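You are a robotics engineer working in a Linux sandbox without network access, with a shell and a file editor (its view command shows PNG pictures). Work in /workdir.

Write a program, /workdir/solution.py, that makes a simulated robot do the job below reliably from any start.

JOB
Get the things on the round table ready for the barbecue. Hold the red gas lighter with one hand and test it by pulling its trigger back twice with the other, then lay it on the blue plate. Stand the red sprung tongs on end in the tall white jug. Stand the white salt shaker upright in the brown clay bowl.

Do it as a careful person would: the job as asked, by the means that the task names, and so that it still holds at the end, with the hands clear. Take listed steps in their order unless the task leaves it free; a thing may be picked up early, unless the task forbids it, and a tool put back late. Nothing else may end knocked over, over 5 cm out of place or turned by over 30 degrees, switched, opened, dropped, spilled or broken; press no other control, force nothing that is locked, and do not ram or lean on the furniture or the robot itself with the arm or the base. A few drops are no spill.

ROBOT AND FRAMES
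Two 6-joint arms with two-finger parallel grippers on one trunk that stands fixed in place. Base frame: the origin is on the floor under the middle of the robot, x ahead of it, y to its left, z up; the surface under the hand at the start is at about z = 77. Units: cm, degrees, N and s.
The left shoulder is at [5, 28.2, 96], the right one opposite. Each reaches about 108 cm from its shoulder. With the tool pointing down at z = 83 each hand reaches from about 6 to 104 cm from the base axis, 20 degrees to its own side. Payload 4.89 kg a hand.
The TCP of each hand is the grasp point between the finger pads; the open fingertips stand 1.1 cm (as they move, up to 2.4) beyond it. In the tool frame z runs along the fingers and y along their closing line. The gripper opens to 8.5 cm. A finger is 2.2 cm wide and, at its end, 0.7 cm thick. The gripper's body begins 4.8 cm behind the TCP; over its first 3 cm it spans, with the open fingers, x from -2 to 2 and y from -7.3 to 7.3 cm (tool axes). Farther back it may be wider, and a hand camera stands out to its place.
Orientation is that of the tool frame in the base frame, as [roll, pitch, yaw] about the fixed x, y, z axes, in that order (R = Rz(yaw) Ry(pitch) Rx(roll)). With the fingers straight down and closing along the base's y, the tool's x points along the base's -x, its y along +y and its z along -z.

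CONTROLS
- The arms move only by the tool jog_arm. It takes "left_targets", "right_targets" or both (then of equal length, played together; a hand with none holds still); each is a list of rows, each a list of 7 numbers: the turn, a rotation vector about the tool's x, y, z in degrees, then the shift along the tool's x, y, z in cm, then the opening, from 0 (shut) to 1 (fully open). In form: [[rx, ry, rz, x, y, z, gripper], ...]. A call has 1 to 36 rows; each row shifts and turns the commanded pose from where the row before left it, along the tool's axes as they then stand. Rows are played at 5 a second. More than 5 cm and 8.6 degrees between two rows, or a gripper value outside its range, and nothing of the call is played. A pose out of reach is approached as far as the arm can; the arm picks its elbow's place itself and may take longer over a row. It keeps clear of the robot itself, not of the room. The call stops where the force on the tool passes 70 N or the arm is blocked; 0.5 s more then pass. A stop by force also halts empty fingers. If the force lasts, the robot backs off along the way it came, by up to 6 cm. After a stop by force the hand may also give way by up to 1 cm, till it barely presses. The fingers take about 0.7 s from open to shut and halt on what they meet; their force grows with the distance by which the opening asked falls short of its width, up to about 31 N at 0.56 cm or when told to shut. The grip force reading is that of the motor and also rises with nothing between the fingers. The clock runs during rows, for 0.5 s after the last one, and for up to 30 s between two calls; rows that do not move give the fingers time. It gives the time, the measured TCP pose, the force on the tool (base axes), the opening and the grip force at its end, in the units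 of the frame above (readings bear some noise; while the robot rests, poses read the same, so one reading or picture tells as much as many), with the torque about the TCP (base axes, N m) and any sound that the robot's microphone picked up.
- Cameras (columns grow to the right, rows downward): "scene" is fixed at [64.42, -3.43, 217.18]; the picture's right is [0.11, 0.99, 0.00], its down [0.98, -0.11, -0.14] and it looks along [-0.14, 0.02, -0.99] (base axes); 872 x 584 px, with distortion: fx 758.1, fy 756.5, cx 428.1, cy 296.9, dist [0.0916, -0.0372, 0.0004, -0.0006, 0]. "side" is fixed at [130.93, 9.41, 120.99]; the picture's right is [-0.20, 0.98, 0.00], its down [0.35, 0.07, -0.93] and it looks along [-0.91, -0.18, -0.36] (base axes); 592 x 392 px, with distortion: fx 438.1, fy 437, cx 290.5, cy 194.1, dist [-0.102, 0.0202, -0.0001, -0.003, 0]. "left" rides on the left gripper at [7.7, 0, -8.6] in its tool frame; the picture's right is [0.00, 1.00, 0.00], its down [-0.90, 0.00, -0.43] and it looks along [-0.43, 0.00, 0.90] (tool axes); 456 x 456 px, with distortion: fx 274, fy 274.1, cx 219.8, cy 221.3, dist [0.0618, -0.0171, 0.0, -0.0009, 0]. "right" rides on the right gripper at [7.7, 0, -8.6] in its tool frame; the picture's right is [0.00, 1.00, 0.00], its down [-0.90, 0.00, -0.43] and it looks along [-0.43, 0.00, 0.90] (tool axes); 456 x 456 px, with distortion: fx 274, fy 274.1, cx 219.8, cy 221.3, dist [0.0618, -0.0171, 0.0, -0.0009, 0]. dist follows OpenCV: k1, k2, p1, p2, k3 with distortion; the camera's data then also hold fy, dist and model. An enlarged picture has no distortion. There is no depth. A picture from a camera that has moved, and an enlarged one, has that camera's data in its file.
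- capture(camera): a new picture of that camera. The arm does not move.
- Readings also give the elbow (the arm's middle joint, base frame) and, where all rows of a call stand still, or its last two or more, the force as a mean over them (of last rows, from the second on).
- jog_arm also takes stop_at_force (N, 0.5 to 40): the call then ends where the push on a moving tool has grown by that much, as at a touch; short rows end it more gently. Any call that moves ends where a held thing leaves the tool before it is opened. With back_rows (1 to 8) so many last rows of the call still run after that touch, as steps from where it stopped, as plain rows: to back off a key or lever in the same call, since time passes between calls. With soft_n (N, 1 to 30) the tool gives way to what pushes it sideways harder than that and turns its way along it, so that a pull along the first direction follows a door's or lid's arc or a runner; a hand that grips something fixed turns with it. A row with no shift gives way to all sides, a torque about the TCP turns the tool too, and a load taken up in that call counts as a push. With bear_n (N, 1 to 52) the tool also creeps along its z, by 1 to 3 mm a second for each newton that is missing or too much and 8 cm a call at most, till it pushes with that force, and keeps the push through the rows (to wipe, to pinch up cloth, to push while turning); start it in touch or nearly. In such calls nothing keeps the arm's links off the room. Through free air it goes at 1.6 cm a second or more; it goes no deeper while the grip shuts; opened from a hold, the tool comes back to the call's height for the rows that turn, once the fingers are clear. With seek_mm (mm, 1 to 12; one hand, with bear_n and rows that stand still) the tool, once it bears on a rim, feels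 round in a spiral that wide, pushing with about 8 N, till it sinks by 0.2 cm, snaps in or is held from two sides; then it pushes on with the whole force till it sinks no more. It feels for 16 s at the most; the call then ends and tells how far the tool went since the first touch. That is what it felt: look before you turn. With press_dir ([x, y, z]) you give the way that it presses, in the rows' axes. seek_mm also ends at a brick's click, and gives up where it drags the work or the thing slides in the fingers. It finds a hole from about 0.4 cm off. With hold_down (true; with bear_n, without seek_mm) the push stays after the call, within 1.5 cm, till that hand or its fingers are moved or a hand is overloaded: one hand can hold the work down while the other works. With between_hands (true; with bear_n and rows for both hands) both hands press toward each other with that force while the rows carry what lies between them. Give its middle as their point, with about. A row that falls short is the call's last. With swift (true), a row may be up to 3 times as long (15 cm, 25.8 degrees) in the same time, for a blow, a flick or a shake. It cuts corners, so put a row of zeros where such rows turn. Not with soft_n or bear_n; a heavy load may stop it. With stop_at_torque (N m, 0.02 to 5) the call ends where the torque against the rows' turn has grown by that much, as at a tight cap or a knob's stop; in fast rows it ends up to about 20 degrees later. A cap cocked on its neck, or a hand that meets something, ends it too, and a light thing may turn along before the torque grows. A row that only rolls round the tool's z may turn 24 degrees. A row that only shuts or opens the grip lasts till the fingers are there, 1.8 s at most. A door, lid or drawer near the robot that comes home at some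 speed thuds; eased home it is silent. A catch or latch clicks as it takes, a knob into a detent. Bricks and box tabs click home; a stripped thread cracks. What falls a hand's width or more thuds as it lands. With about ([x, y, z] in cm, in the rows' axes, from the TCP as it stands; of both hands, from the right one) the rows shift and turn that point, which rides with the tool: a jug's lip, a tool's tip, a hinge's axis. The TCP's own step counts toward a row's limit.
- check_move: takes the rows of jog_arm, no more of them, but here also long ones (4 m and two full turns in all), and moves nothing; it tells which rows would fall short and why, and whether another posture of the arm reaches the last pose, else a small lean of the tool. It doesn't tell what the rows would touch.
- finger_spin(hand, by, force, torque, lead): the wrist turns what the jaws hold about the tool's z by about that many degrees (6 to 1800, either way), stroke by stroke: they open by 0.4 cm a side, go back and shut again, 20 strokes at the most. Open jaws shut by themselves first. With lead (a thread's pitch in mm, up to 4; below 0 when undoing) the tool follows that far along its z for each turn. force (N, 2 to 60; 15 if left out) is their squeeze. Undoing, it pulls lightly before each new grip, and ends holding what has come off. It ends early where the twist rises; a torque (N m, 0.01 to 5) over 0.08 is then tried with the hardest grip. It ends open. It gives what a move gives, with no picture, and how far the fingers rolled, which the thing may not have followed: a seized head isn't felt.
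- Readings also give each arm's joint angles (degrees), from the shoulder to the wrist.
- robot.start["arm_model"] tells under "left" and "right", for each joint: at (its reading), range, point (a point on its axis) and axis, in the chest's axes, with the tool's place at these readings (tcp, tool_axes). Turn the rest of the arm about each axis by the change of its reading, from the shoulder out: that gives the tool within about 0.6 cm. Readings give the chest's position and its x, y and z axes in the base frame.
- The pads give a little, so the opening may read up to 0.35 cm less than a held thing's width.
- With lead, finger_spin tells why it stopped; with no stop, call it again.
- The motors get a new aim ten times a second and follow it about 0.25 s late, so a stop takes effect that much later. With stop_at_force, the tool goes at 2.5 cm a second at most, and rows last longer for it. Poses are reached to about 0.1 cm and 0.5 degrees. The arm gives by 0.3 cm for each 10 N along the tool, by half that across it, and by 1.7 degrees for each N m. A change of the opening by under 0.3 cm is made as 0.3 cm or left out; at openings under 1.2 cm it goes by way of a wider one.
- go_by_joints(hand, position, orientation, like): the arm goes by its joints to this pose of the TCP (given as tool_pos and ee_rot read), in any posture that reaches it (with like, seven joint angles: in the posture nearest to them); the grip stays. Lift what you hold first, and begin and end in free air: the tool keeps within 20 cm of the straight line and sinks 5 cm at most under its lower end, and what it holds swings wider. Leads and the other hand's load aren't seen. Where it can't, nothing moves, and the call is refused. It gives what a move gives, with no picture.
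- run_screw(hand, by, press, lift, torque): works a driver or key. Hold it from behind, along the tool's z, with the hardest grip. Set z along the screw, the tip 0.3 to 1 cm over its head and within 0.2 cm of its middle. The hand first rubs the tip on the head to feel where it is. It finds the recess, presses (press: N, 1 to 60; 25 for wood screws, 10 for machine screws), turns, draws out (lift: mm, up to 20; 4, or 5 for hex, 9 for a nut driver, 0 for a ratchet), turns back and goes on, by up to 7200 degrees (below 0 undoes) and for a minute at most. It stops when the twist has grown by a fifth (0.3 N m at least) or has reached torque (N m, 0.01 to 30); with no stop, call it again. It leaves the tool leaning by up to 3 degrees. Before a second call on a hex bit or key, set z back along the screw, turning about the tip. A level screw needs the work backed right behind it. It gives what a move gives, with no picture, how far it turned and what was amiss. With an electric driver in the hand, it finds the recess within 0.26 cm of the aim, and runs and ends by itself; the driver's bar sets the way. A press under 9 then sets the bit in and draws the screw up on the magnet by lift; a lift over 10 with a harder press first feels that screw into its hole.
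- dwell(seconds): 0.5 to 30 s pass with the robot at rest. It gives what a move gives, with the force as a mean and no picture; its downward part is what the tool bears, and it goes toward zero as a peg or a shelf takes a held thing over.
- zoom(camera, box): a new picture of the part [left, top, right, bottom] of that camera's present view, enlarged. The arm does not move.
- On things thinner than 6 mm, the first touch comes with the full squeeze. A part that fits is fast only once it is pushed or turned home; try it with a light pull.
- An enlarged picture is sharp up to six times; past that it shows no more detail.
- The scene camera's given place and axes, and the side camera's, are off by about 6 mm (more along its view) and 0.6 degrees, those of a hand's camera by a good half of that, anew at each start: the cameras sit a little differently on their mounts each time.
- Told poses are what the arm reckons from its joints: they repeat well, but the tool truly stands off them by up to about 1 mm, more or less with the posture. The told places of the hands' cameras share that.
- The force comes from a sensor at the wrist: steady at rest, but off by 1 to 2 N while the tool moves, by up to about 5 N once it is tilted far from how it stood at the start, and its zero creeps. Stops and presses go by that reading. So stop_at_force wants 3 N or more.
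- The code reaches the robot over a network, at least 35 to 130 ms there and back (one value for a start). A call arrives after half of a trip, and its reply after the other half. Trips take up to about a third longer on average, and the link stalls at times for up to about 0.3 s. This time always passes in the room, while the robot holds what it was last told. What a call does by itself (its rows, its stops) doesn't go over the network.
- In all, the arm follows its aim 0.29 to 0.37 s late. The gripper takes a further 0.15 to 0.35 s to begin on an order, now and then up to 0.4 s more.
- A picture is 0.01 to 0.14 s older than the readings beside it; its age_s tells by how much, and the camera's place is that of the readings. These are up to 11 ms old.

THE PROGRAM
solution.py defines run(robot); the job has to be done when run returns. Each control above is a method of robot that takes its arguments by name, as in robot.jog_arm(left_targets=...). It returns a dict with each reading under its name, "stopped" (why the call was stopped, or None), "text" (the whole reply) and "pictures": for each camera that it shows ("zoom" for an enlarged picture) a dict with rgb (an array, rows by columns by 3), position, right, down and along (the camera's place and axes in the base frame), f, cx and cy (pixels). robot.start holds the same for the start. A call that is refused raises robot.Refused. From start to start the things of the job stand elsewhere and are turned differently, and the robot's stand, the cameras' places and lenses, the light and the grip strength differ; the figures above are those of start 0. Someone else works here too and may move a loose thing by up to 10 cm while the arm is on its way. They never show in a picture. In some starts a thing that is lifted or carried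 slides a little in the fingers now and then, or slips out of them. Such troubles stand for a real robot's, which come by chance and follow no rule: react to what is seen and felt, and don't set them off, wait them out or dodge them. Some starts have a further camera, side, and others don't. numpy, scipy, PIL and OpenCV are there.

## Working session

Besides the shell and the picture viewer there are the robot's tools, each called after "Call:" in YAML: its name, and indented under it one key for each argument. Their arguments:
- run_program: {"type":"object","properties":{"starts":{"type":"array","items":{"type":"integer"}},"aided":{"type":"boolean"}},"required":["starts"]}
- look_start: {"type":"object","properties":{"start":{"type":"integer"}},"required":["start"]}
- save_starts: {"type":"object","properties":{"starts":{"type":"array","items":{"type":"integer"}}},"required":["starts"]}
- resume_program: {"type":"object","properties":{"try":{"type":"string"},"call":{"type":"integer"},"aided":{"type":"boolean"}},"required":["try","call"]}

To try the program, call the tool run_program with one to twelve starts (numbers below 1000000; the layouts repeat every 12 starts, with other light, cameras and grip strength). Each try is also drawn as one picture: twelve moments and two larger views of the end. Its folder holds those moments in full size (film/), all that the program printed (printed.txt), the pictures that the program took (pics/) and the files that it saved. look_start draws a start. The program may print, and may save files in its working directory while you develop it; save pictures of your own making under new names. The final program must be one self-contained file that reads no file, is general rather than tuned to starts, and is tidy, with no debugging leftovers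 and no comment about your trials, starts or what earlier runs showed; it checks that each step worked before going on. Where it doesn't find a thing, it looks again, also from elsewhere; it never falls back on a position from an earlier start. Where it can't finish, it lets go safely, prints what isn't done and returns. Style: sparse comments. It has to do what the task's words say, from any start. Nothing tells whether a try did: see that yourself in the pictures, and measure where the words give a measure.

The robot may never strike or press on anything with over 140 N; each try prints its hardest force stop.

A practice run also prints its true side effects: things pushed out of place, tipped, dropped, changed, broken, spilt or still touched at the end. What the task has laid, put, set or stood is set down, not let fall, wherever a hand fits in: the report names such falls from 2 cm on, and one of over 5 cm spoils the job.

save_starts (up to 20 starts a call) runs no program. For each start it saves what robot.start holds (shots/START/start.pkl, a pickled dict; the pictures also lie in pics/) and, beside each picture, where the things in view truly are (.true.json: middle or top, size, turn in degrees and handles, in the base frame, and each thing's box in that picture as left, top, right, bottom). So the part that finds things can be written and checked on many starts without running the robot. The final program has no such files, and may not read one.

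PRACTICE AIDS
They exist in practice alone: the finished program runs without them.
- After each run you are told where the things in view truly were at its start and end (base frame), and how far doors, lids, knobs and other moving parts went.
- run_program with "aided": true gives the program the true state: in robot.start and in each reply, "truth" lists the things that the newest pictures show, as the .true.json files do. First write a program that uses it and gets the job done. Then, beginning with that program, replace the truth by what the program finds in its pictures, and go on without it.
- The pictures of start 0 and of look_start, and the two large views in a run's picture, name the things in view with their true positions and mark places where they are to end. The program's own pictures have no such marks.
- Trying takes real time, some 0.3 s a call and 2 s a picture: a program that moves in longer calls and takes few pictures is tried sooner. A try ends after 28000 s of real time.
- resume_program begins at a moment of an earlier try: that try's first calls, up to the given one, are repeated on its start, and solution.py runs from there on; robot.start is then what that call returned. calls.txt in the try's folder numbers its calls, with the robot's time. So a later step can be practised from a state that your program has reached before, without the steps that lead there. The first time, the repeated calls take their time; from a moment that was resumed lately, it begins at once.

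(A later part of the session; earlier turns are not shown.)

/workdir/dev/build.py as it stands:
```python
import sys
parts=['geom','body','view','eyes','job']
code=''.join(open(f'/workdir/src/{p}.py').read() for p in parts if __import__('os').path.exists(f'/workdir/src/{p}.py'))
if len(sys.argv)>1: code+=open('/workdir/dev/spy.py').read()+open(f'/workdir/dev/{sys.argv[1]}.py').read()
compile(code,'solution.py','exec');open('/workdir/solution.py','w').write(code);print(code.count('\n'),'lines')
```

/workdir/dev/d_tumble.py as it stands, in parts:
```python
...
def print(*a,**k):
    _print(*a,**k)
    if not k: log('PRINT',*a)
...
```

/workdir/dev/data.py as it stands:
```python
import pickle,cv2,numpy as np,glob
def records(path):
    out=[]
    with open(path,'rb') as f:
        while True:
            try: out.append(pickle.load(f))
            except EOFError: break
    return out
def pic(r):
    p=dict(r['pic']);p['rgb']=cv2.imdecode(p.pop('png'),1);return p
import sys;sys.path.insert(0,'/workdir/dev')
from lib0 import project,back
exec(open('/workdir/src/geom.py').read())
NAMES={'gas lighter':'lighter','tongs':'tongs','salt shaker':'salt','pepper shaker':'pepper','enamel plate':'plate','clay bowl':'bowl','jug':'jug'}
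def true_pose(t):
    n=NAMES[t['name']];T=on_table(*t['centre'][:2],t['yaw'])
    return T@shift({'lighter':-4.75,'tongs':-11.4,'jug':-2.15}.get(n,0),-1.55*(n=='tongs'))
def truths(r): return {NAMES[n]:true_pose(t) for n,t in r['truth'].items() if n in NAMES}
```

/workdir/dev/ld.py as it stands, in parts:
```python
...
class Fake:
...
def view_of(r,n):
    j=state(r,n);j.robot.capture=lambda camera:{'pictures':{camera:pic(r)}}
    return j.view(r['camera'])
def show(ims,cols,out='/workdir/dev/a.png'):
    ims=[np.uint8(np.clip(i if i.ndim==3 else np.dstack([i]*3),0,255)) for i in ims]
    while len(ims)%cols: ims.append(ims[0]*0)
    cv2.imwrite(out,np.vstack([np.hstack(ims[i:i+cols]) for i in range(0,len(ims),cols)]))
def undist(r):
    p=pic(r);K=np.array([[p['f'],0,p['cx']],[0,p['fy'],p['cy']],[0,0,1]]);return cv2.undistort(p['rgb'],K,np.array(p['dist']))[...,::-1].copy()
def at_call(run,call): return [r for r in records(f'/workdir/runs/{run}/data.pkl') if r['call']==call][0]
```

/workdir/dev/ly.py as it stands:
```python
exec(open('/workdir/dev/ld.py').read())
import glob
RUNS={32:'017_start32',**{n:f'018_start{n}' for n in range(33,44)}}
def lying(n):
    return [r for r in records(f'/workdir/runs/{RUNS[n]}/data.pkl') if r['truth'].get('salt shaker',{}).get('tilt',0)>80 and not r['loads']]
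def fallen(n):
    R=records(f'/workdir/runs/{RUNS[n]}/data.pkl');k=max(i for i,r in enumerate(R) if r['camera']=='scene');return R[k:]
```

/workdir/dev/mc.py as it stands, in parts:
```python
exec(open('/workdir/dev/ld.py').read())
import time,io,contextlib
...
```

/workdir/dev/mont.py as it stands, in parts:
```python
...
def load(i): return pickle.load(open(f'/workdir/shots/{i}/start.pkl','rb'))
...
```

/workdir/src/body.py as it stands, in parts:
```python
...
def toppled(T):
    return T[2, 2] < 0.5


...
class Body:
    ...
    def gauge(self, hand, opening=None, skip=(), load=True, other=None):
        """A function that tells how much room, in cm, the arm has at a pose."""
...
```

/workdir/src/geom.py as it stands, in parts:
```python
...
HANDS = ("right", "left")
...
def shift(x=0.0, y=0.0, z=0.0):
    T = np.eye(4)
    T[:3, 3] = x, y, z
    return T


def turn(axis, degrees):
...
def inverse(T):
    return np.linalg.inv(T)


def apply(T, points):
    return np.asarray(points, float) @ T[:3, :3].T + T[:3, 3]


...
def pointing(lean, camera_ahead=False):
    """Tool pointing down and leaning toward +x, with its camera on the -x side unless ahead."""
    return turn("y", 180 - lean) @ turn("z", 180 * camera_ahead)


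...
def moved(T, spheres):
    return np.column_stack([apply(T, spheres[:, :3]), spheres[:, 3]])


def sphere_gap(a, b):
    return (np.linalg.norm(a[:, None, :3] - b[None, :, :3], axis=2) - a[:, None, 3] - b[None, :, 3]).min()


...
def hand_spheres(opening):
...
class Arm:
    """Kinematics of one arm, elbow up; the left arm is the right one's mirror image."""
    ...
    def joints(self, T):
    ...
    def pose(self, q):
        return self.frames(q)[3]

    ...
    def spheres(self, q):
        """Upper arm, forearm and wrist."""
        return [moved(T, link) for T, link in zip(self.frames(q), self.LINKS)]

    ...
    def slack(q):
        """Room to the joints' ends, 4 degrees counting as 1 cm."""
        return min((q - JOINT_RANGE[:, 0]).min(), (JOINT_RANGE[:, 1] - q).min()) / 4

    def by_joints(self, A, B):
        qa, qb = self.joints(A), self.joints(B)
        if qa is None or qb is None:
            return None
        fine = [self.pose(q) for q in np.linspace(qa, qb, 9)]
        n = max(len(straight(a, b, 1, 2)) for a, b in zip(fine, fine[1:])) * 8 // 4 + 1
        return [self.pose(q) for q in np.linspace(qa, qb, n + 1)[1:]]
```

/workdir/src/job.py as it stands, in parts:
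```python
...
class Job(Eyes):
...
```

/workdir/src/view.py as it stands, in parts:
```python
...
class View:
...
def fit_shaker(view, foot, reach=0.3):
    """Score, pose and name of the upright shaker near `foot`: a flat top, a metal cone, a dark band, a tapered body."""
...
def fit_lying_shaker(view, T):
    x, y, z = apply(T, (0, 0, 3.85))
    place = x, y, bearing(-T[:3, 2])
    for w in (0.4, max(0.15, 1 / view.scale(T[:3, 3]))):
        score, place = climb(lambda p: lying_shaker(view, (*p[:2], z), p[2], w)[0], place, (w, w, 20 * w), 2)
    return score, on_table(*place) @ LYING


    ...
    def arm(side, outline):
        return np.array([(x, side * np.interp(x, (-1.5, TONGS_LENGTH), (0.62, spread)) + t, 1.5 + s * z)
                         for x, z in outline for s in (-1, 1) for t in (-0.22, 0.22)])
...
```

Call:
run_program:
  starts: [51,52,53,54,55,56]
  aided: true

```text
start 51: the program ran to its end; ended at 345 s after 162 calls; force stops 0; side effects: salt shaker tipped; pepper shaker was pushed out of place; salt shaker was dropped, not set down; salt shaker was let fall 3 cm into its place; picture: runs/025_start51/film.png
truly, at the start (base frame, cm): gas lighter middle [51.4, 4.8, 78.1], turned -147.0 degrees; lighter trigger middle [53.7, 6.3, 79.6], slid to -0.0 (shut 0.0, open 0.4); enamel plate middle [80.4, -12.1, 78.1], turned -17.0 degrees; tongs middle [41.7, 8.4, 78.5], turned -131.0 degrees; jug top [47.1, 49.1, 77.4], turned 49.0 degrees; salt shaker middle [101.7, 57.3, 80.8], turned 80.0 degrees; clay bowl middle [85.4, 30.5, 80.1], turned 116.0 degrees; tea sachet middle [69.9, 44.2, 80.1], turned 155.0 degrees; tea sachet middle [71.4, 47.4, 80.1], turned 155.0 degrees; jug middle [48.5, 50.7, 85.0], turned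 49.0 degrees; tea sachet middle [72.9, 50.5, 80.1], turned 155.0 degrees; sachet box middle [71.4, 47.4, 79.7], turned 65.0 degrees; sugar jar middle [83.5, 58.0, 83.0], turned 45.0 degrees; pepper shaker middle [97.7, 49.5, 80.8], turned 45.0 degrees
truly, at the end (base frame, cm): gas lighter middle [80.8, -11.5, 79.3], turned 60.0 degrees; enamel plate middle [80.4, -12.1, 78.1], turned -17.0 degrees; tongs middle [41.7, 8.4, 78.5], turned -131.0 degrees; salt shaker middle [90.0, 53.2, 78.9], turned 130.0 degrees; clay bowl middle [85.4, 30.5, 80.1], turned 116.0 degrees; jug middle [48.5, 50.7, 85.0], turned 49.0 degrees
truly, parts that move: lighter trigger slides from 0 (shut) to 4 (open) mm: -0 at the start, -0 to 4 on the way, -0 at the end
Setback: the lighter slipped out of the left hand.
Setback: the salt slipped out of the left hand.
[True, True] 2

start 52: the program ran to its end; ended at 565 s after 251 calls; force stops 0; side effects: salt shaker tipped; picture: runs/025_start52/film.png
truly, at the start (base frame, cm): gas lighter middle [41.6, -5.0, 78.1], turned 25.0 degrees; lighter trigger middle [39.1, -6.1, 79.6], slid to -0.0 (shut 0.0, open 0.4); enamel plate middle [49.4, -24.7, 78.1], turned 56.0 degrees; tongs middle [68.4, -9.6, 78.5], turned -33.0 degrees; jug top [98.9, 2.2, 77.4], turned 47.0 degrees; salt shaker middle [99.1, -49.4, 80.8], turned -107.0 degrees; clay bowl middle [91.7, -28.1, 80.1], turned -110.0 degrees; jug middle [100.3, 3.7, 85.0], turned 47.0 degrees
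truly, at the end (base frame, cm): gas lighter middle [49.7, -24.7, 79.4], turned 50.0 degrees; lighter trigger middle [49.0, -27.7, 79.3], slid to -0.0 (shut 0.0, open 0.4); enamel plate middle [49.3, -24.7, 78.1], turned 56.0 degrees; tongs middle [68.4, -9.6, 78.5], turned -33.0 degrees; jug top [98.9, 2.2, 77.4], turned 47.0 degrees; salt shaker middle [47.5, -1.2, 78.9], turned 111.0 degrees; clay bowl middle [91.7, -28.1, 80.1], turned -110.0 degrees
truly, parts that move: lighter trigger slides from 0 (shut) to 4 (open) mm: -0 at the start, -0 to 4 on the way, -0 at the end
Setback: the lighter slipped out of the left hand.
Setback: the salt slipped out of the right hand.
Setback: lost sight of the salt on the way there.
Setback: the right hand can't reach the bowl with this grasp.
Setback: the salt is nowhere to be seen.
Setback: lost sight of the salt on the way there.
Setback: lost sight of the salt on the way there.
Setback: lost sight of the salt on the way there.
Setback: lost sight of the salt on the way there.
[True, False] 2

start 53: the program ran to its end; ended at 307 s after 151 calls; force stops 0; side effects: none; picture: runs/025_start53/film.png
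truly, at the start (base frame, cm): gas lighter middle [39.0, -0.3, 78.1], turned -159.0 degrees; lighter trigger middle [41.6, 0.7, 79.6], slid to -0.0 (shut 0.0, open 0.4); enamel plate middle [49.0, -23.0, 78.1], turned 0.0 degrees; tongs middle [55.0, 11.4, 78.5], turned -171.0 degrees; jug top [56.6, 27.5, 77.4], turned 126.0 degrees; salt shaker middle [73.1, 6.0, 80.8], turned 8.0 degrees; clay bowl middle [73.7, -9.4, 80.1], turned -128.0 degrees; jug middle [55.3, 29.2, 85.0], turned 126.0 degrees
truly, at the end (base frame, cm): gas lighter middle [49.8, -22.1, 79.2], turned 62.0 degrees; lighter trigger middle [48.5, -24.6, 80.6], slid to -0.0 (shut 0.0, open 0.4); enamel plate middle [49.0, -23.0, 78.1], turned 0.0 degrees; tongs middle [55.0, 11.4, 78.5], turned -171.0 degrees; jug top [56.6, 27.5, 77.4], turned 126.0 degrees; salt shaker middle [73.6, -9.9, 81.3], turned 0.0 degrees; clay bowl middle [73.7, -9.4, 80.1], turned -128.0 degrees; jug middle [55.3, 29.2, 85.0], turned 126.0 degrees
truly, parts that move: lighter trigger slides from 0 (shut) to 4 (open) mm: -0 at the start, -0 to 4 on the way, -0 at the end
Setback: the lighter slipped out of the left hand.
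While clearing up: the left arm fell short of its aim.
Setback: the salt slipped out of the right hand.
[True, True] 2

start 54: the program ran to its end; ended at 451 s after 222 calls; force stops 0; side effects: none; picture: runs/025_start54/film.png
truly, at the start (base frame, cm): gas lighter middle [48.2, -2.3, 78.1], turned 4.0 degrees; lighter trigger middle [45.5, -2.5, 79.6], slid to -0.0 (shut 0.0, open 0.4); enamel plate middle [51.0, -22.0, 78.1], turned 0.0 degrees; tongs middle [42.5, 20.2, 78.5], turned 95.0 degrees; jug top [55.6, 8.0, 77.4], turned 81.0 degrees; salt shaker middle [106.7, 14.6, 80.8], turned 66.0 degrees; clay bowl middle [76.1, -6.0, 80.1], turned 176.0 degrees; jug middle [55.9, 10.1, 85.0], turned 81.0 degrees; tea sachet middle [85.7, 26.8, 80.1], turned 110.0 degrees; tea sachet middle [89.0, 28.0, 80.1], turned 110.0 degrees; sachet box middle [89.0, 28.0, 79.7], turned 20.0 degrees; tea sachet middle [92.3, 29.2, 80.1], turned 110.0 degrees
truly, at the end (base frame, cm): gas lighter middle [51.2, -22.8, 79.4], turned -79.0 degrees; lighter trigger middle [49.3, -20.3, 79.2], slid to -0.0 (shut 0.0, open 0.4); enamel plate middle [51.0, -22.0, 78.1], turned 0.0 degrees; tongs middle [42.5, 20.2, 78.5], turned 95.0 degrees; jug top [55.6, 8.0, 77.4], turned 81.0 degrees; salt shaker middle [103.9, 12.1, 80.8], turned 30.0 degrees; clay bowl middle [76.1, -6.0, 80.1], turned 176.0 degrees
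truly, parts that move: lighter trigger slides from 0 (shut) to 4 (open) mm: -0 at the start, -0 to 4 on the way, -0 at the end
Setback: the lighter slipped out of the right hand.
Setback: the salt slipped out of the left hand.
Setback: lost sight of the salt on the way there.
Setback: lost sight of the salt on the way there.
Setback: lost sight of the salt on the way there.
Setback: lost sight of the salt on the way there.
Setback: lost sight of the salt on the way there.
Setback: lost sight of the salt on the way there.
Setback: lost sight of the salt on the way there.
[True, False] 2

start 55: the program ran to its end; ended at 499 s after 247 calls; force stops 0; side effects: salt shaker was let fall 3 cm into its place; picture: runs/025_start55/film.png
truly, at the start (base frame, cm): gas lighter middle [44.0, -0.6, 78.1], turned -7.0 degrees; lighter trigger middle [41.3, -0.2, 79.6], slid to -0.0 (shut 0.0, open 0.4); enamel plate middle [48.4, -27.5, 78.1], turned -20.0 degrees; tongs middle [45.3, 11.7, 78.5], turned -180.0 degrees; salt shaker middle [103.6, -11.5, 80.8], turned -140.0 degrees; clay bowl middle [76.2, -14.4, 80.1], turned -24.0 degrees; jug middle [63.8, 22.7, 85.0], turned -19.0 degrees; tea sachet middle [90.7, 16.8, 80.1], turned 110.0 degrees
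truly, at the end (base frame, cm): gas lighter middle [48.8, -27.7, 79.2], turned -99.0 degrees; lighter trigger middle [49.1, -25.0, 80.7], slid to -0.0 (shut 0.0, open 0.4); enamel plate middle [48.4, -27.4, 78.1], turned -21.0 degrees; tongs middle [45.3, 11.7, 78.5], turned -180.0 degrees; salt shaker middle [75.8, -15.2, 81.3], turned 147.0 degrees; clay bowl middle [76.2, -14.4, 80.1], turned -24.0 degrees; jug middle [63.8, 22.7, 85.0], turned -19.0 degrees
truly, parts that move: lighter trigger slides from 0 (shut) to 4 (open) mm: -0 at the start, -0 to 4 on the way, -0 at the end
Setback: the lighter slipped out of the right hand.
While clearing up: the right arm fell short of its aim.
Setback: the salt slipped out of the right hand.
Setback: the right hand can't reach the bowl with this grasp.
Setback: lost sight of the salt on the way there.
Setback: the left arm fell short of its aim.
Setback: lost sight of the salt on the way there.
Setback: lost sight of the salt on the way there.
Setback: lost sight of the salt on the way there.
Setback: lost sight of the salt on the way there.
[True, False] 2

start 56: the program ran to its end; ended at 362 s after 191 calls; force stops 0; side effects: none; picture: runs/025_start56/film.png
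truly, at the start (base frame, cm): gas lighter middle [47.3, -6.3, 78.1], turned -13.0 degrees; lighter trigger middle [44.6, -5.7, 79.6], slid to -0.0 (shut 0.0, open 0.4); enamel plate middle [52.9, -28.3, 78.1], turned 76.0 degrees; tongs middle [52.5, 23.0, 78.5], turned -81.0 degrees; jug top [65.5, 21.7, 77.4], turned -26.0 degrees; salt shaker middle [105.3, -5.0, 80.8], turned -136.0 degrees; clay bowl middle [67.8, -4.0, 80.1], turned 0.0 degrees; jug middle [67.4, 20.8, 85.0], turned -26.0 degrees; tea sachet middle [85.7, 21.8, 80.1], turned 110.0 degrees; tea sachet middle [89.0, 23.0, 80.1], turned 110.0 degrees; sachet box middle [89.0, 23.0, 79.7], turned 20.0 degrees; tea sachet middle [92.3, 24.2, 80.1], turned 110.0 degrees
truly, at the end (base frame, cm): gas lighter middle [52.5, -29.2, 79.4], turned -119.0 degrees; lighter trigger middle [53.9, -26.8, 77.8], slid to -0.0 (shut 0.0, open 0.4); enamel plate middle [52.9, -28.3, 78.1], turned 76.0 degrees; tongs middle [52.5, 23.0, 78.5], turned -81.0 degrees; jug top [65.5, 21.7, 77.4], turned -26.0 degrees; salt shaker middle [67.0, -4.0, 81.3], turned -152.0 degrees; clay bowl middle [67.8, -4.0, 80.1], turned 0.0 degrees
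truly, parts that move: lighter trigger slides from 0 (shut) to 4 (open) mm: -0 at the start, -0 to 4 on the way, -0 at the end
Setback: lost sight of the lighter on the way there.
Setback: the lighter slipped out of the right hand.
While clearing up: the right arm fell short of its aim.
Setback: the lighter slipped out of the right hand.
Setback: the salt slipped out of the right hand.
[True, True] 2
```

```bash
cd /workdir && L() { sed 's/np.float64//g; s/array//g' runs/$1/log.txt | grep -v "^   held\|fit_held\|stopped: stopped in row [0-9]* (.* hand): the force\|^regroup\|^vessel\|^release\|^lined\|^locate \['bowl\|^spot\|^PRINT\|^pick.*SETBACK lost" | cut -c1-150 | sed -n '/DROP salt/,$p'; }; for n in 51 52 54 55; do echo == $n; L 025_start$n | head -34; done
```

```text
== 51
DROP salt
pick ['salt'] SETBACK the salt slipped out of the left hand call 118
locate ['salt'] (([0., 0., 1.]), ([97.7, 49.3, 77. ])) call 135 t 294.7 cpu 19.7
plan ['salt'] ('left', 15, 'behind') call 135 t 294.7 cpu 1.3
still_there ['left', 'salt'] (True, 'salt -7.8 -3.5') call 138 t 300.9 cpu 0.1
still_there ['left', 'salt'] (True, 'salt -7.8 -3.6') call 140 t 302.2 cpu 0.1
   ** MOVED pepper shaker [97.8, 49.5, 80.8] 45.0 -> [97.7, 49.5, 87.7] 45.0 0 call 144 jog_arm
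pick ['salt']  call 144 t 309.8 cpu 21.2
   seat [0.88 0.96] [  2.  48.  73. 132. 100.  41.]
   ** MOVED pepper shaker [97.7, 49.5, 87.7] 45.0 -> [85.5, 29.9, 92.1] 40.0 0 call 145 jog_arm
   ** MOVED pepper shaker [85.5, 30.0, 92.0] 40.0 -> [85.4, 29.9, 82.9] 40.0 0 call 149 jog_arm
   ** MOVED pepper shaker [85.4, 29.9, 82.9] 40.0 -> [85.4, 29.9, 81.3] 40.0 0 call 150 jog_arm
lower ['left'] ((0.4), [0.7, -0.7, 1.0]) call 151 t 326.6 cpu 0.0
place ['left']  call 156 t 333.0 cpu 0.4
in_place ['salt'] True call 159 t 339.8 cpu 0.2
== 52
DROP salt
pick ['salt'] SETBACK the salt slipped out of the right hand call 113
locate ['salt'] (([0.2, 1. , 0. ]), ([ 95.8, -45.4,  78.9])) call 123 t 249.2 cpu 5.8
plan ['salt'] ('right', 105, 'behind') call 123 t 249.2 cpu 0.2
still_there ['right', 'salt'] (True, 'salt 0.2 -4.1') call 126 t 256.2 cpu 0.1
still_there ['right', 'salt'] (False, 'salt 0.2 -4.1') call 128 t 257.6 cpu 0.2
locate ['salt'] (([0.2, 1. , 0. ]), ([ 95.8, -45.3,  78.9])) call 136 t 272.2 cpu 1.8
plan ['salt'] ('right', 105, 'ahead') call 136 t 272.2 cpu 0.2
still_there ['right', 'salt'] (True, 'salt 0.3 -4.0') call 139 t 280.1 cpu 0.2
still_there ['right', 'salt'] (True, 'salt 0.4 -3.8') call 141 t 281.7 cpu 0.2
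pick ['salt']  call 145 t 290.1 cpu 2.5
   seat [-inf -inf] None
place ['right'] SETBACK the right hand can't reach the bowl with this grasp call 145
   seat [0.08 2.5 ] [ 29.  38.  95. 132.  75.  89.]
lower ['right'] ((0.01), [-1.3, 1.1, -0.4]) call 150 t 305.9 cpu 0.0
put_aside ['right']  call 154 t 312.1 cpu 0.7
locate ['salt'] SETBACK the salt is nowhere to be seen call 178
pick ['salt'] SETBACK the salt is nowhere to be seen call 178
locate ['salt'] (([-0.5,  0.9,  0. ]), ([54.7,  3.5, 78.9])) call 198 t 451.6 cpu 27.2
plan ['salt'] ('right', 40, 'behind') call 198 t 451.6 cpu 0.5
   ** MOVED salt shaker [53.0, 6.9, 78.9] 30.0 -> [50.2, 5.0, 78.9] -39.0 90 call 201 jog_arm
   ** MOVED salt shaker [50.2, 5.0, 78.9] -39.0 -> [49.3, 3.6, 78.9] 111.0 90 call 202 capture
still_there ['right', 'salt'] (False, 'salt -2.1 -5.0') call 202 t 467.1 cpu 0.2
   ** MOVED salt shaker [49.3, 3.6, 78.9] 111.0 -> [47.5, -1.2, 78.9] 111.0 90 call 203 jog_arm
locate ['salt'] (([0.9, 0.4, 0. ]), ([44. , -2.8, 78.9])) call 217 t 504.1 cpu 9.6
plan ['salt'] ('right', 50, 'behind') call 217 t 504.1 cpu 0.9
still_there ['right', 'salt'] (False, 'salt -0.2 3.8') call 220 t 510.0 cpu 0.2
locate ['salt'] (([0.9, 0.4, 0. ]), ([44. , -2.8, 78.9])) call 228 t 525.3 cpu 1.1
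plan ['salt'] ('right', 50, 'behind') call 228 t 525.3 cpu 0.8
still_there ['right', 'salt'] (True, 'salt -0.1 3.8') call 231 t 531.2 cpu 0.2
still_there ['right', 'salt'] (False, 'salt -0.1 3.8') call 233 t 532.7 cpu 0.2
locate ['salt'] (([0.9, 0.4, 0. ]), ([43.9, -2.7, 78.9])) call 241 t 547.7 cpu 1.2
plan ['salt'] ('right', 50, 'behind') call 241 t 547.7 cpu 1.0
still_there ['right', 'salt'] (False, 'salt -0.1 3.9') call 244 t 553.8 cpu 0.2
== 54
DROP salt
pick ['salt'] SETBACK the salt slipped out of the left hand call 114
locate ['salt'] (([0., 0., 1.]), ([104. ,  12.1,  77. ])) call 124 t 253.2 cpu 1.3
plan ['salt'] ('left', 40, 'ahead') call 124 t 253.2 cpu 0.6
still_there ['left', 'salt'] (True, 'salt -0.1 -0.1') call 127 t 260.4 cpu 0.1
still_there ['left', 'salt'] (False, 'salt -0.1 -0.1') call 129 t 261.6 cpu 0.1
locate ['salt'] (([0., 0., 1.]), ([104.,  12.,  77.])) call 138 t 282.1 cpu 0.3
plan ['salt'] ('left', 40, 'ahead') call 138 t 282.1 cpu 0.5
still_there ['left', 'salt'] (True, 'salt -0.2 -0.0') call 141 t 290.0 cpu 0.1
still_there ['left', 'salt'] (False, 'salt -0.2 -0.0') call 143 t 291.2 cpu 0.1
locate ['salt'] (([0., 0., 1.]), ([104.1,  12. ,  77. ])) call 152 t 311.3 cpu 0.3
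plan ['salt'] ('left', 40, 'ahead') call 152 t 311.3 cpu 0.6
still_there ['left', 'salt'] (True, 'salt -0.2 -0.0') call 156 t 319.3 cpu 0.1
still_there ['left', 'salt'] (False, 'salt -0.2 -0.0') call 158 t 320.6 cpu 0.1
locate ['salt'] (([0., 0., 1.]), ([104.2,  12. ,  77. ])) call 167 t 341.3 cpu 0.3
plan ['salt'] ('left', 40, 'ahead') call 167 t 341.3 cpu 0.6
still_there ['left', 'salt'] (True, 'salt -0.2 -0.0') call 170 t 348.5 cpu 0.1
still_there ['left', 'salt'] (False, 'salt -0.2 -0.0') call 172 t 349.7 cpu 0.1
locate ['salt'] (([0., 0., 1.]), ([104.1,  12. ,  77. ])) call 181 t 370.2 cpu 0.3
plan ['salt'] ('left', 40, 'ahead') call 181 t 370.2 cpu 0.5
still_there ['left', 'salt'] (True, 'salt -0.2 -0.0') call 184 t 377.0 cpu 0.1
still_there ['left', 'salt'] (False, 'salt -0.2 -0.0') call 186 t 378.3 cpu 0.1
locate ['salt'] (([0., 0., 1.]), ([104.1,  12. ,  77. ])) call 195 t 399.5 cpu 0.3
plan ['salt'] ('left', 40, 'ahead') call 195 t 399.5 cpu 0.5
still_there ['left', 'salt'] (True, 'salt -0.2 -0.0') call 198 t 407.1 cpu 0.1
still_there ['left', 'salt'] (False, 'salt -0.2 -0.0') call 200 t 408.3 cpu 0.1
locate ['salt'] (([0., 0., 1.]), ([104.,  12.,  77.])) call 210 t 430.3 cpu 0.4
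plan ['salt'] ('left', 40, 'ahead') call 210 t 430.3 cpu 0.7
still_there ['left', 'salt'] (True, 'salt -0.2 -0.0') call 213 t 438.4 cpu 0.1
still_there ['left', 'salt'] (False, 'salt -0.2 -0.0') call 215 t 439.6 cpu 0.1
== 55
DROP salt
pick ['salt'] SETBACK the salt slipped out of the right hand call 112
locate ['salt'] (([ 0.2, -1. ,  0. ]), ([101.7, -16.6,  78.9])) call 122 t 245.8 cpu 7.9
plan ['salt'] ('right', 90, 'behind') call 122 t 245.8 cpu 0.1
still_there ['right', 'salt'] (True, 'salt 0.1 -3.7') call 125 t 251.0 cpu 0.2
still_there ['right', 'salt'] (True, 'salt 0.1 -3.9') call 127 t 252.5 cpu 0.2
pick ['salt']  call 131 t 260.8 cpu 8.5
   seat [-inf -inf] None
place ['right'] SETBACK the right hand can't reach the bowl with this grasp call 131
   seat [0.19 2.5 ] [ 29.  33. 122. 185.  89.  -1.]
lower ['right'] ((0.01), [-2.1, 0.8, 0.6]) call 137 t 277.4 cpu 0.0
put_aside ['right']  call 141 t 283.1 cpu 0.8
locate ['salt'] (([ 0.4, -0.9,  0. ]), ([51.3,  3.6, 78.9])) call 150 t 301.5 cpu 3.3
plan ['salt'] ('right', 40, 'behind') call 150 t 301.5 cpu 1.3
still_there ['right', 'salt'] (True, 'salt -0.0 -3.9') call 154 t 311.6 cpu 0.1
   ** MOVED salt shaker [52.8, 0.0, 78.9] -157.0 -> [52.0, -5.0, 78.9] -1.0 90 call 155 jog_arm
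still_there ['right', 'salt'] (False, 'salt -0.9 8.5') call 156 t 312.9 cpu 0.2
   ** MOVED salt shaker [52.0, -5.0, 78.9] -1.0 -> [50.6, -5.0, 78.9] 179.0 90 call 157 jog_arm
locate ['salt'] (([ 0., -1.,  0.]), ([50.5, -1. , 78.9])) call 165 t 331.4 cpu 1.7
plan ['salt'] ('right', 50, 'behind') call 165 t 331.4 cpu 1.0
still_there ['right', 'salt'] (True, 'salt -0.2 -3.9') call 169 t 342.8 cpu 0.2
still_there ['right', 'salt'] (True, 'salt -0.2 -4.0') call 171 t 344.2 cpu 0.1
pick ['salt']  call 175 t 352.5 cpu 3.1
   seat [0.54 0.95] [ 26.  51.  78. 134. 140.  83.]
lower ['right'] ((3.16), [-2.9, 0.3, -3.1]) call 182 t 381.1 cpu 0.0
   ** MOVED salt shaker [76.0, -14.9, 84.6] 144.0 -> [75.8, -15.2, 81.3] 147.0 0 call 184 jog_arm
place ['right']  call 187 t 387.7 cpu 3.0
in_place ['salt'] SETBACK the left arm fell short of its aim call 190
locate ['salt'] (([0., 0., 1.]), ([ 76.3, -15.3,  77. ])) call 199 t 413.2 cpu 0.2
plan ['salt'] ('right', 0, 'behind') call 199 t 413.2 cpu 3.0
still_there ['right', 'salt'] (True, 'salt -0.1 -0.2') call 202 t 421.5 cpu 0.1
still_there ['right', 'salt'] (False, 'salt -0.1 -0.2') call 204 t 422.8 cpu 0.1
locate ['salt'] (([0., 0., 1.]), ([ 76.3, -15.3,  77. ])) call 212 t 435.1 cpu 0.2
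plan ['salt'] ('right', 0, 'behind') call 212 t 435.1 cpu 2.0
```

```bash
cd /workdir && sed 's/np.float64//g; s/array//g' runs/025_start55/log.txt | grep -n "call 1\(7[5-9]\|8[0-9]\|90\)\b" | cut -c1-170; cat > /tmp/t6.py <<'E'
exec(open('/workdir/dev/ld.py').read())
ims=[]
for run,calls in (('025_start54',(127,129)),('025_start55',(202,204,156,178)),('025_start52',(128,202,220,233)),('025_start51',(135,138))):
    R=records(f'/workdir/runs/{run}/data.pkl');n=int(run[-2:])
    for c in calls:
        r=[x for x in R if x['call']==c]
        if not r: print('none',run,c);continue
        r=r[0];v=view_of(r,n);T=r['things'].get('salt');im=undist(r)
        s=None if T is None else fit_lying_shaker(v,T)[0] if toppled(T) else fit_shaker(v,T[:3,3],0.9)[0]
        cv2.putText(im,f'{run[-2:]} c{c} {s if s is None else round(float(s),2)}',(5,20),0,0.7,(0,255,255),2);ims.append(cv2.resize(im,(380,380)))
show(ims,4)
E
python3 /tmp/t6.py
```

```text
115:   held salt shaker [-0.01  0.1   3.97] tilt 90 believed 90.0 z [85.5, 90.5] open 3.72 43.3 t 352.5 call 175
116:pick ['salt']  call 175 t 352.5 cpu 3.1
118:   held salt shaker [0.01 0.03 3.95] tilt 0 believed 0.0 z [88.6, 96.3] open 3.72 43.1 t 358.1 call 176
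119:   held salt shaker [ 0.01 -0.01  3.91] tilt 0 believed 0.0 z [88.6, 96.3] open 3.72 42.6 t 366.9 call 177
120:vessel_stays ['bowl'] (True, 'bowl 0.1 -0.5') call 178 t 366.9 cpu 0.1
121:lined_up ['right'] True call 178 t 366.9 cpu 2.1
122:   held salt shaker [-0.04  0.02  3.91] tilt 0 believed 0.0 z [88.6, 96.3] open 3.72 42.7 t 368.0 call 179
123:   held salt shaker [0.03 0.06 3.93] tilt 0 believed 0.0 z [80.7, 88.5] open 3.72 42.6 t 372.2 call 180
124:   held salt shaker [0.03 0.06 3.93] tilt 0 believed 0.0 z [80.7, 88.5] open 3.72 43.0 t 380.1 call 181
125:   held salt shaker [0.03 0.06 3.93] tilt 0 believed 0.0 z [80.7, 88.5] open 3.72 42.8 t 381.1 call 182
126:lower ['right'] ((3.16), [-2.9, 0.3, -3.1]) call 182 t 381.1 cpu 0.0
127:vessel_stays ['bowl'] (None, 'bowl 0.1 -0.5') call 183 t 381.1 cpu 0.0
128:   ** MOVED salt shaker [76.0, -14.9, 84.6] 144.0 -> [75.8, -15.2, 81.3] 147.0 0 call 184 jog_arm
129:release ['right']  call 187 t 387.7 cpu 0.0
130:place ['right']  call 187 t 387.7 cpu 3.0
131:in_place ['salt'] SETBACK the left arm fell short of its aim call 190
```

View /workdir/dev/a.png

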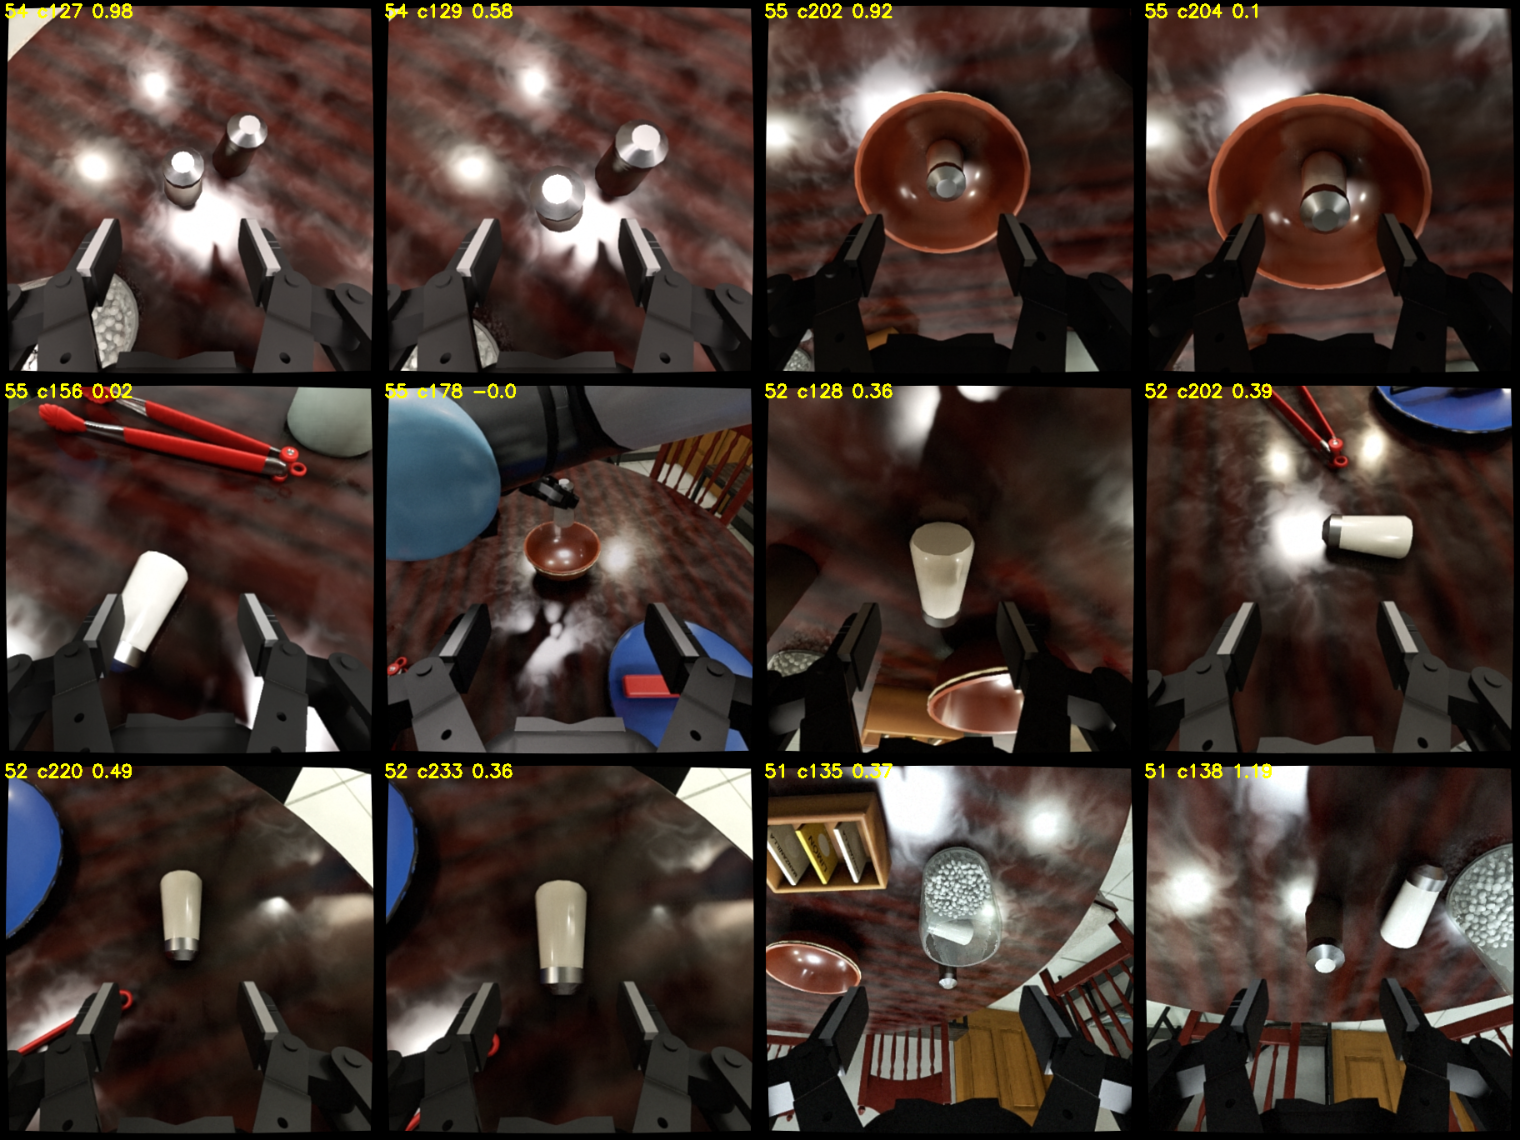

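```bash
cd /workdir && cat > dev/d_stuck.py <<'E'


def run(robot):
    import pickle
    np.set_printoptions(suppress=True,precision=1,linewidth=200)
    b=Job(robot);b.clutter=np.zeros((0,4))
    def row(A,B):
        step=inverse(A)@B
        return [*map(float,Rotation.from_matrix(step[:3,:3]).as_rotvec(degrees=True)),*map(float,step[:3,3]),1.0]
    T=b.pose('right');print(b.now['left_joint angles'],b.now['right_joint angles'])
    print(robot.check_move(right_targets=[row(T,shift(z=-1)@T)]*12)['text'][:250])
    for d in range(0,12,2):
        P=shift(z=-d)@T;A=b.arms['right'].spheres(b.arms['right'].joints(P))+[moved(P,hand_spheres(3.7))]
        B=b.arms['left'].spheres(np.delete(b.now['left_joint angles'],2))+[moved(b.pose('left'),hand_spheres(8.5))]
        print(d,b.arms['right'].joints(P),np.array([[sphere_gap(x,y) for y in B] for x in A]).ravel())
    rng=np.random.default_rng(0);out=[];arm=b.arms['left'];room=b.gauge('left');T0=b.pose('left');other=b.spheres('right')
    while len(out)<250:
        P=shift(rng.uniform(35,90),rng.uniform(-45,25),rng.uniform(84,130))@turn('z',rng.uniform(-180,180))@pointing(rng.uniform(0,70))@turn('z',rng.uniform(-180,180))
        q=arm.joints(P)
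        if q is None or Arm.slack(q)<0 or not -1<sphere_gap(b.spheres('left',P),other)<3: continue
        path=arm.by_joints(T0,P);path=[path[i] for i in np.unique(np.linspace(0,len(path)-1,min(36,len(path))).astype(int))]
        rows=[row(A,B) for A,B in zip([T0]+path,path)]
        try: t=robot.check_move(left_targets=rows)['text']
        except robot.Refused as e: continue
        out.append((path,t))
    pickle.dump((out,{k:v for k,v in b.now.items() if k not in('pictures','truth')}),open('probe.pkl','wb'))
E
python3 dev/build.py d_stuck
```

```text
1496 lines
```

Call:
resume_program:
  try: "025_start55"
  call: 179
  aided: true

```text
start 55: the program ran to its end; ended at 392 s after 251 calls; force stops 0; side effects: salt shaker is still touched; picture: runs/026_start55/film.png
truly, at the start (base frame, cm): gas lighter middle [44.0, -0.6, 78.1], turned -7.0 degrees; lighter trigger middle [41.3, -0.2, 79.6], slid to -0.0 (shut 0.0, open 0.4); enamel plate middle [48.4, -27.5, 78.1], turned -20.0 degrees; tongs middle [45.3, 11.7, 78.5], turned -180.0 degrees; salt shaker middle [103.6, -11.5, 80.8], turned -140.0 degrees; clay bowl middle [76.2, -14.4, 80.1], turned -24.0 degrees; jug middle [63.8, 22.7, 85.0], turned -19.0 degrees; tea sachet middle [90.7, 16.8, 80.1], turned 110.0 degrees
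truly, at the end (base frame, cm): gas lighter middle [48.8, -27.7, 79.2], turned -99.0 degrees; lighter trigger middle [49.1, -25.0, 80.7], slid to -0.0 (shut 0.0, open 0.4); enamel plate middle [48.4, -27.4, 78.1], turned -21.0 degrees; tongs middle [45.3, 11.7, 78.5], turned -180.0 degrees; salt shaker middle [76.1, -14.9, 92.4], turned 144.0 degrees; clay bowl middle [76.2, -14.4, 80.1], turned -24.0 degrees; pepper shaker middle [96.2, 1.0, 80.8], turned 0.0 degrees; tea sachet middle [90.7, 16.8, 80.1], turned 110.0 degrees; tea sachet middle [94.0, 18.0, 80.1], turned 110.0 degrees; sachet box middle [94.0, 18.0, 79.7], turned 20.0 degrees; jug middle [63.8, 22.7, 85.0], turned -19.0 degrees; tea sachet middle [97.3, 19.2, 80.1], turned 110.0 degrees
truly, parts that move: lighter trigger slides from 0 (shut) to 4 (open) mm: -0 at the start, -0 to 4 on the way, -0 at the end
[52.2, 28.0, 0.0, 110.9, 199.1, 128.3, -160.4] [25.8, 42.4, 0.0, 75.2, 123.0, 139.7, 83.1]
right hand would fall short: row 9, 10, 11, 12 (row 9: the arm would meet the other arm; short by 1.0 cm and 0.0 degrees; no clear posture reaches the last pose from here; it does with the tool turned by [13.0, 8.0, 0.0] degrees about the base axes)
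0 [ 25.8  42.4  75.2 123.  139.7  83.1] [32.4 23.   9.3  6.9 29.8 20.9  9.8  6.8 48.7 18.2 14.6  3.3 55.3 26.5 23.2 14.3]
2 [ 25.8  43.7  76.  125.2 139.7  83.1] [32.5 22.4  8.7  6.3 29.8 20.2  9.1  6.1 49.4 18.2 14.2  2.1 55.8 26.4 22.8 13.9]
4 [ 25.8  45.1  76.8 127.3 139.7  83.1] [32.5 21.7  8.1  5.6 29.9 19.5  8.3  5.4 50.1 18.3 14.   1.3 56.4 26.3 22.5 13.6]
6 [ 25.8  46.6  77.3 129.4 139.7  83.1] [32.6 21.   7.4  5.  30.  18.7  7.5  4.5 50.9 18.6 14.   1.1 57.  26.4 22.4 13.4]
8 [ 25.8  48.2  77.8 131.5 139.7  83.1] [32.7 20.3  6.7  4.3 30.2 17.9  6.7  3.5 51.7 19.  14.2  1.6 57.7 26.6 22.3 13.3]
10 [ 25.8  49.9  78.1 133.4 139.7  83.1] [32.9 19.6  5.9  3.7 30.4 17.   5.8  2.7 52.6 19.6 14.5  2.3 58.5 26.9 22.4 13.4]
```

```bash
cd /workdir && cat > /tmp/t7.py <<'E'
exec(open('/workdir/dev/ld.py').read())
import re,collections
out,now=pickle.load(open('/workdir/runs/026_start55/probe.pkl','rb'));j=Job(Fake(7));j.now=now;arm=j.arms['left']
B=j.arms['right'].spheres(np.delete(now['right_joint angles'],2))+[moved(j.pose('right'),hand_spheres(3.7))]
print(collections.Counter(re.sub(r'[\d.]+','#',(re.search(r'row \d+: ([^;)]*)',t) or [0,'ok'])[1]) for _,t in out))
def gaps(P):
    A=arm.spheres(arm.joints(P))+[moved(P,hand_spheres(8.5))];G=np.array([[sphere_gap(x,y) for y in B] for x in A]);return G
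rows=[]
for path,t in out:
    m=re.search(r'fall short: row (\d+).*?row \d+: ([^;)]*); short by ([\d.]+) cm and ([\d.]+)',t)
    if m and 'other' in m[2]:
        i=int(m[1])-1;G=gaps(path[i]);G0=gaps(path[i-1]) if i else G
        rows.append((round(G.min(),1),round(G0.min(),1),np.unravel_index(G.argmin(),G.shape),m[3],np.round(G[:3,:3].min(),1),np.round(G[3,:3].min(),1),np.round(G[:3,3].min(),1)))
for r in sorted(rows,key=lambda r:-r[0])[:25]: print(r)
print(len(rows))
E
python3 /tmp/t7.py | sed 's/np.float64//g; s/np.int64//g'
```

```text
Counter({'the arm would meet the other arm': 231, 'ok': 19})
((4.0), (4.3), ((3), (1)), '0.3', (7.1), (4.0), (20.4))
((3.9), (4.2), ((3), (0)), '0.5', (6.7), (3.9), (20.7))
((3.8), (4.5), ((3), (1)), '0.5', (6.1), (3.8), (23.1))
((3.8), (4.4), ((3), (0)), '0.7', (6.5), (3.8), (21.3))
((3.7), (4.4), ((3), (1)), '0.5', (6.8), (3.7), (19.6))
((3.6), (3.6), ((3), (1)), '0.3', (6.6), (3.6), (21.2))
((3.6), (3.3), ((3), (2)), '0.7', (6.7), (3.6), (20.2))
((3.5), (3.9), ((3), (0)), '0.9', (6.2), (3.5), (21.3))
((3.5), (4.2), ((3), (1)), '0.2', (6.5), (3.5), (21.6))
((3.5), (3.6), ((3), (1)), '1.0', (6.5), (3.5), (20.2))
((3.4), (4.2), ((3), (1)), '1.6', (6.4), (3.4), (19.7))
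((3.4), (3.9), ((3), (1)), '0.2', (6.8), (3.4), (20.6))
((3.4), (4.1), ((3), (0)), '1.1', (6.2), (3.4), (21.1))
((3.3), (4.0), ((3), (1)), '0.5', (6.3), (3.3), (23.5))
((3.2), (4.0), ((3), (1)), '1.0', (6.3), (3.2), (19.9))
((3.2), (3.7), ((3), (1)), '0.4', (6.5), (3.2), (19.6))
((3.2), (3.2), ((3), (2)), '0.6', (6.6), (3.2), (21.6))
((3.2), (4.3), ((3), (1)), '1.6', (6.2), (3.2), (20.3))
((3.1), (3.0), ((1), (2)), '0.5', (3.1), (4.6), (11.4))
((3.1), (3.5), ((3), (1)), '0.3', (7.0), (3.1), (20.6))
((3.1), (3.7), ((3), (1)), '0.5', (6.1), (3.1), (19.9))
((3.0), (4.0), ((3), (1)), '0.5', (6.7), (3.0), (19.5))
((3.0), (3.3), ((3), (0)), '0.1', (5.7), (3.0), (23.8))
((2.9), (3.2), ((3), (1)), '1.4', (6.5), (2.9), (19.1))
((2.9), (3.6), ((3), (0)), '1.7', (5.3), (2.9), (21.6))
231
```

```bash
cd /workdir && cat dev/data.py | head -30; cat dev/ly2.py; cat > dev/st.py <<'E'
exec(open('/workdir/dev/ld.py').read())
import glob
rng=np.random.default_rng(0);up=[];ly=[]
for f in sorted(glob.glob('/workdir/runs/0[12][0-9]_start*/data.pkl')):
    run=f.split('/')[-2];n=int(run.split('start')[1])
    if int(run[:3])<14: continue
    try: R=records(f)
    except Exception: continue
    for r in R:
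        t=r['truth'].get('salt shaker');T=r['things'].get('salt')
        if t is None or T is None or r['camera'] not in HANDS or r['loads']: continue
        p=np.array(r['now'][r['camera']+'_tool_pos']);mid=apply(T,(0,0,3.85))
        if np.linalg.norm(p-mid)>12 or np.linalg.norm(mid-t['centre'])>1.2 or r['now'][r['camera']+'_opening']>8.45 and not toppled(T): continue
        (ly if toppled(T) else up).append((run,r['call'],view_of(r,n),T))
pickle.dump((up,ly),open('/tmp/st.pkl','wb'));print(len(up),len(ly))
E
python3 dev/st.py
```

```text
import pickle,cv2,numpy as np,glob
def records(path):
    out=[]
    with open(path,'rb') as f:
        while True:
            try: out.append(pickle.load(f))
            except EOFError: break
    return out
def pic(r):
    p=dict(r['pic']);p['rgb']=cv2.imdecode(p.pop('png'),1);return p
import sys;sys.path.insert(0,'/workdir/dev')
from lib0 import project,back
exec(open('/workdir/src/geom.py').read())
NAMES={'gas lighter':'lighter','tongs':'tongs','salt shaker':'salt','pepper shaker':'pepper','enamel plate':'plate','clay bowl':'bowl','jug':'jug'}
def true_pose(t):
    n=NAMES[t['name']];T=on_table(*t['centre'][:2],t['yaw'])
    return T@shift({'lighter':-4.75,'tongs':-11.4,'jug':-2.15}.get(n,0),-1.55*(n=='tongs'))
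def truths(r): return {NAMES[n]:true_pose(t) for n,t in r['truth'].items() if n in NAMES}
exec(open('/workdir/dev/ly.py').read())
import time
RESTS=[shift(z=z)@turn("x",roll)@shift(z=-1.1) for roll,z in ((0,1.1),(90,1.3),(-90,1.3))]+[shift(z=1.7)@turn("y",-7)@turn("x",180)@shift(z=-1.1)]
def wand(view,T):
    axis=apply(T,np.linspace((5.5,0,1.1),(13,0,1.1),16))
    side=np.cross(T[:3,0],view.position-axis[0]);side/=np.linalg.norm(side)
    o=np.array([[-.3,.3],[-.8,.8]])[...,None,None]*side+axis
    out=[]
    for im in (view.grey,view.red):
        inner,outer=view.sample(im,o);out.append(abs(np.tanh(4*(inner-outer)).mean(axis=1)).mean())
    return out
def true_lighter(r):
    t,g=r['truth']['gas lighter'],r['truth']['lighter trigger'];z=-np.array(g['axis']);d=np.array(g['centre'])-t['centre'];x=-(d-(d@z)*z);x/=np.linalg.norm(x)
    T=np.eye(4);T[:3,:3]=np.column_stack([x,np.cross(z,x),z]);T[:3,3]=t['centre'];return T@shift(-4.75,0,-1.1)
if __name__=='__main__':
  for n in RUNS:
    R=fallen(n);V=[view_of(r,n) for r in R[1:5]];j=state(R[1],n);Tt=true_lighter(R[-1]);t0=time.time()
    s,T=j.spot(V[0],'lighter',Tt[:3,3],13)
    if T is None: print(n,'lost',s);continue
    res=[]
    for flip in (0,180):
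        for k,rest in enumerate(RESTS):
            G=T@turn('z',flip)@rest;mid=shift(*apply(G,(0,0,1.1)))
            o,F=fit_red(V,'lighter',lambda x,y,z,a,p:mid@shift(x,y,z)@turn('z',a)@inverse(mid)@G@inverse(rest)@turn('y',p)@rest,(.4,.4,.4,3,4))
            ov=np.mean([Outline(v,'lighter',F).overlap(F) for v in V]);res.append((flip,k,ov,np.mean([wand(v,F) for v in V],axis=0),apart(F,Tt)))
    print(n,len(V),'spot %.2f'%s,'tilt',R[-1]['truth']['gas lighter']['tilt'],'%.0fs'%(time.time()-t0),' | '.join(('*' if a[1]<30 else '')+'%.3f'%ov+(' w%.2f,%.2f'%tuple(w) if k==0 or a[1]<30 else '')+(' e%.1f,%.0f'%a if a[1]<30 else '') for flip,k,ov,w,a in res))
136 15
```

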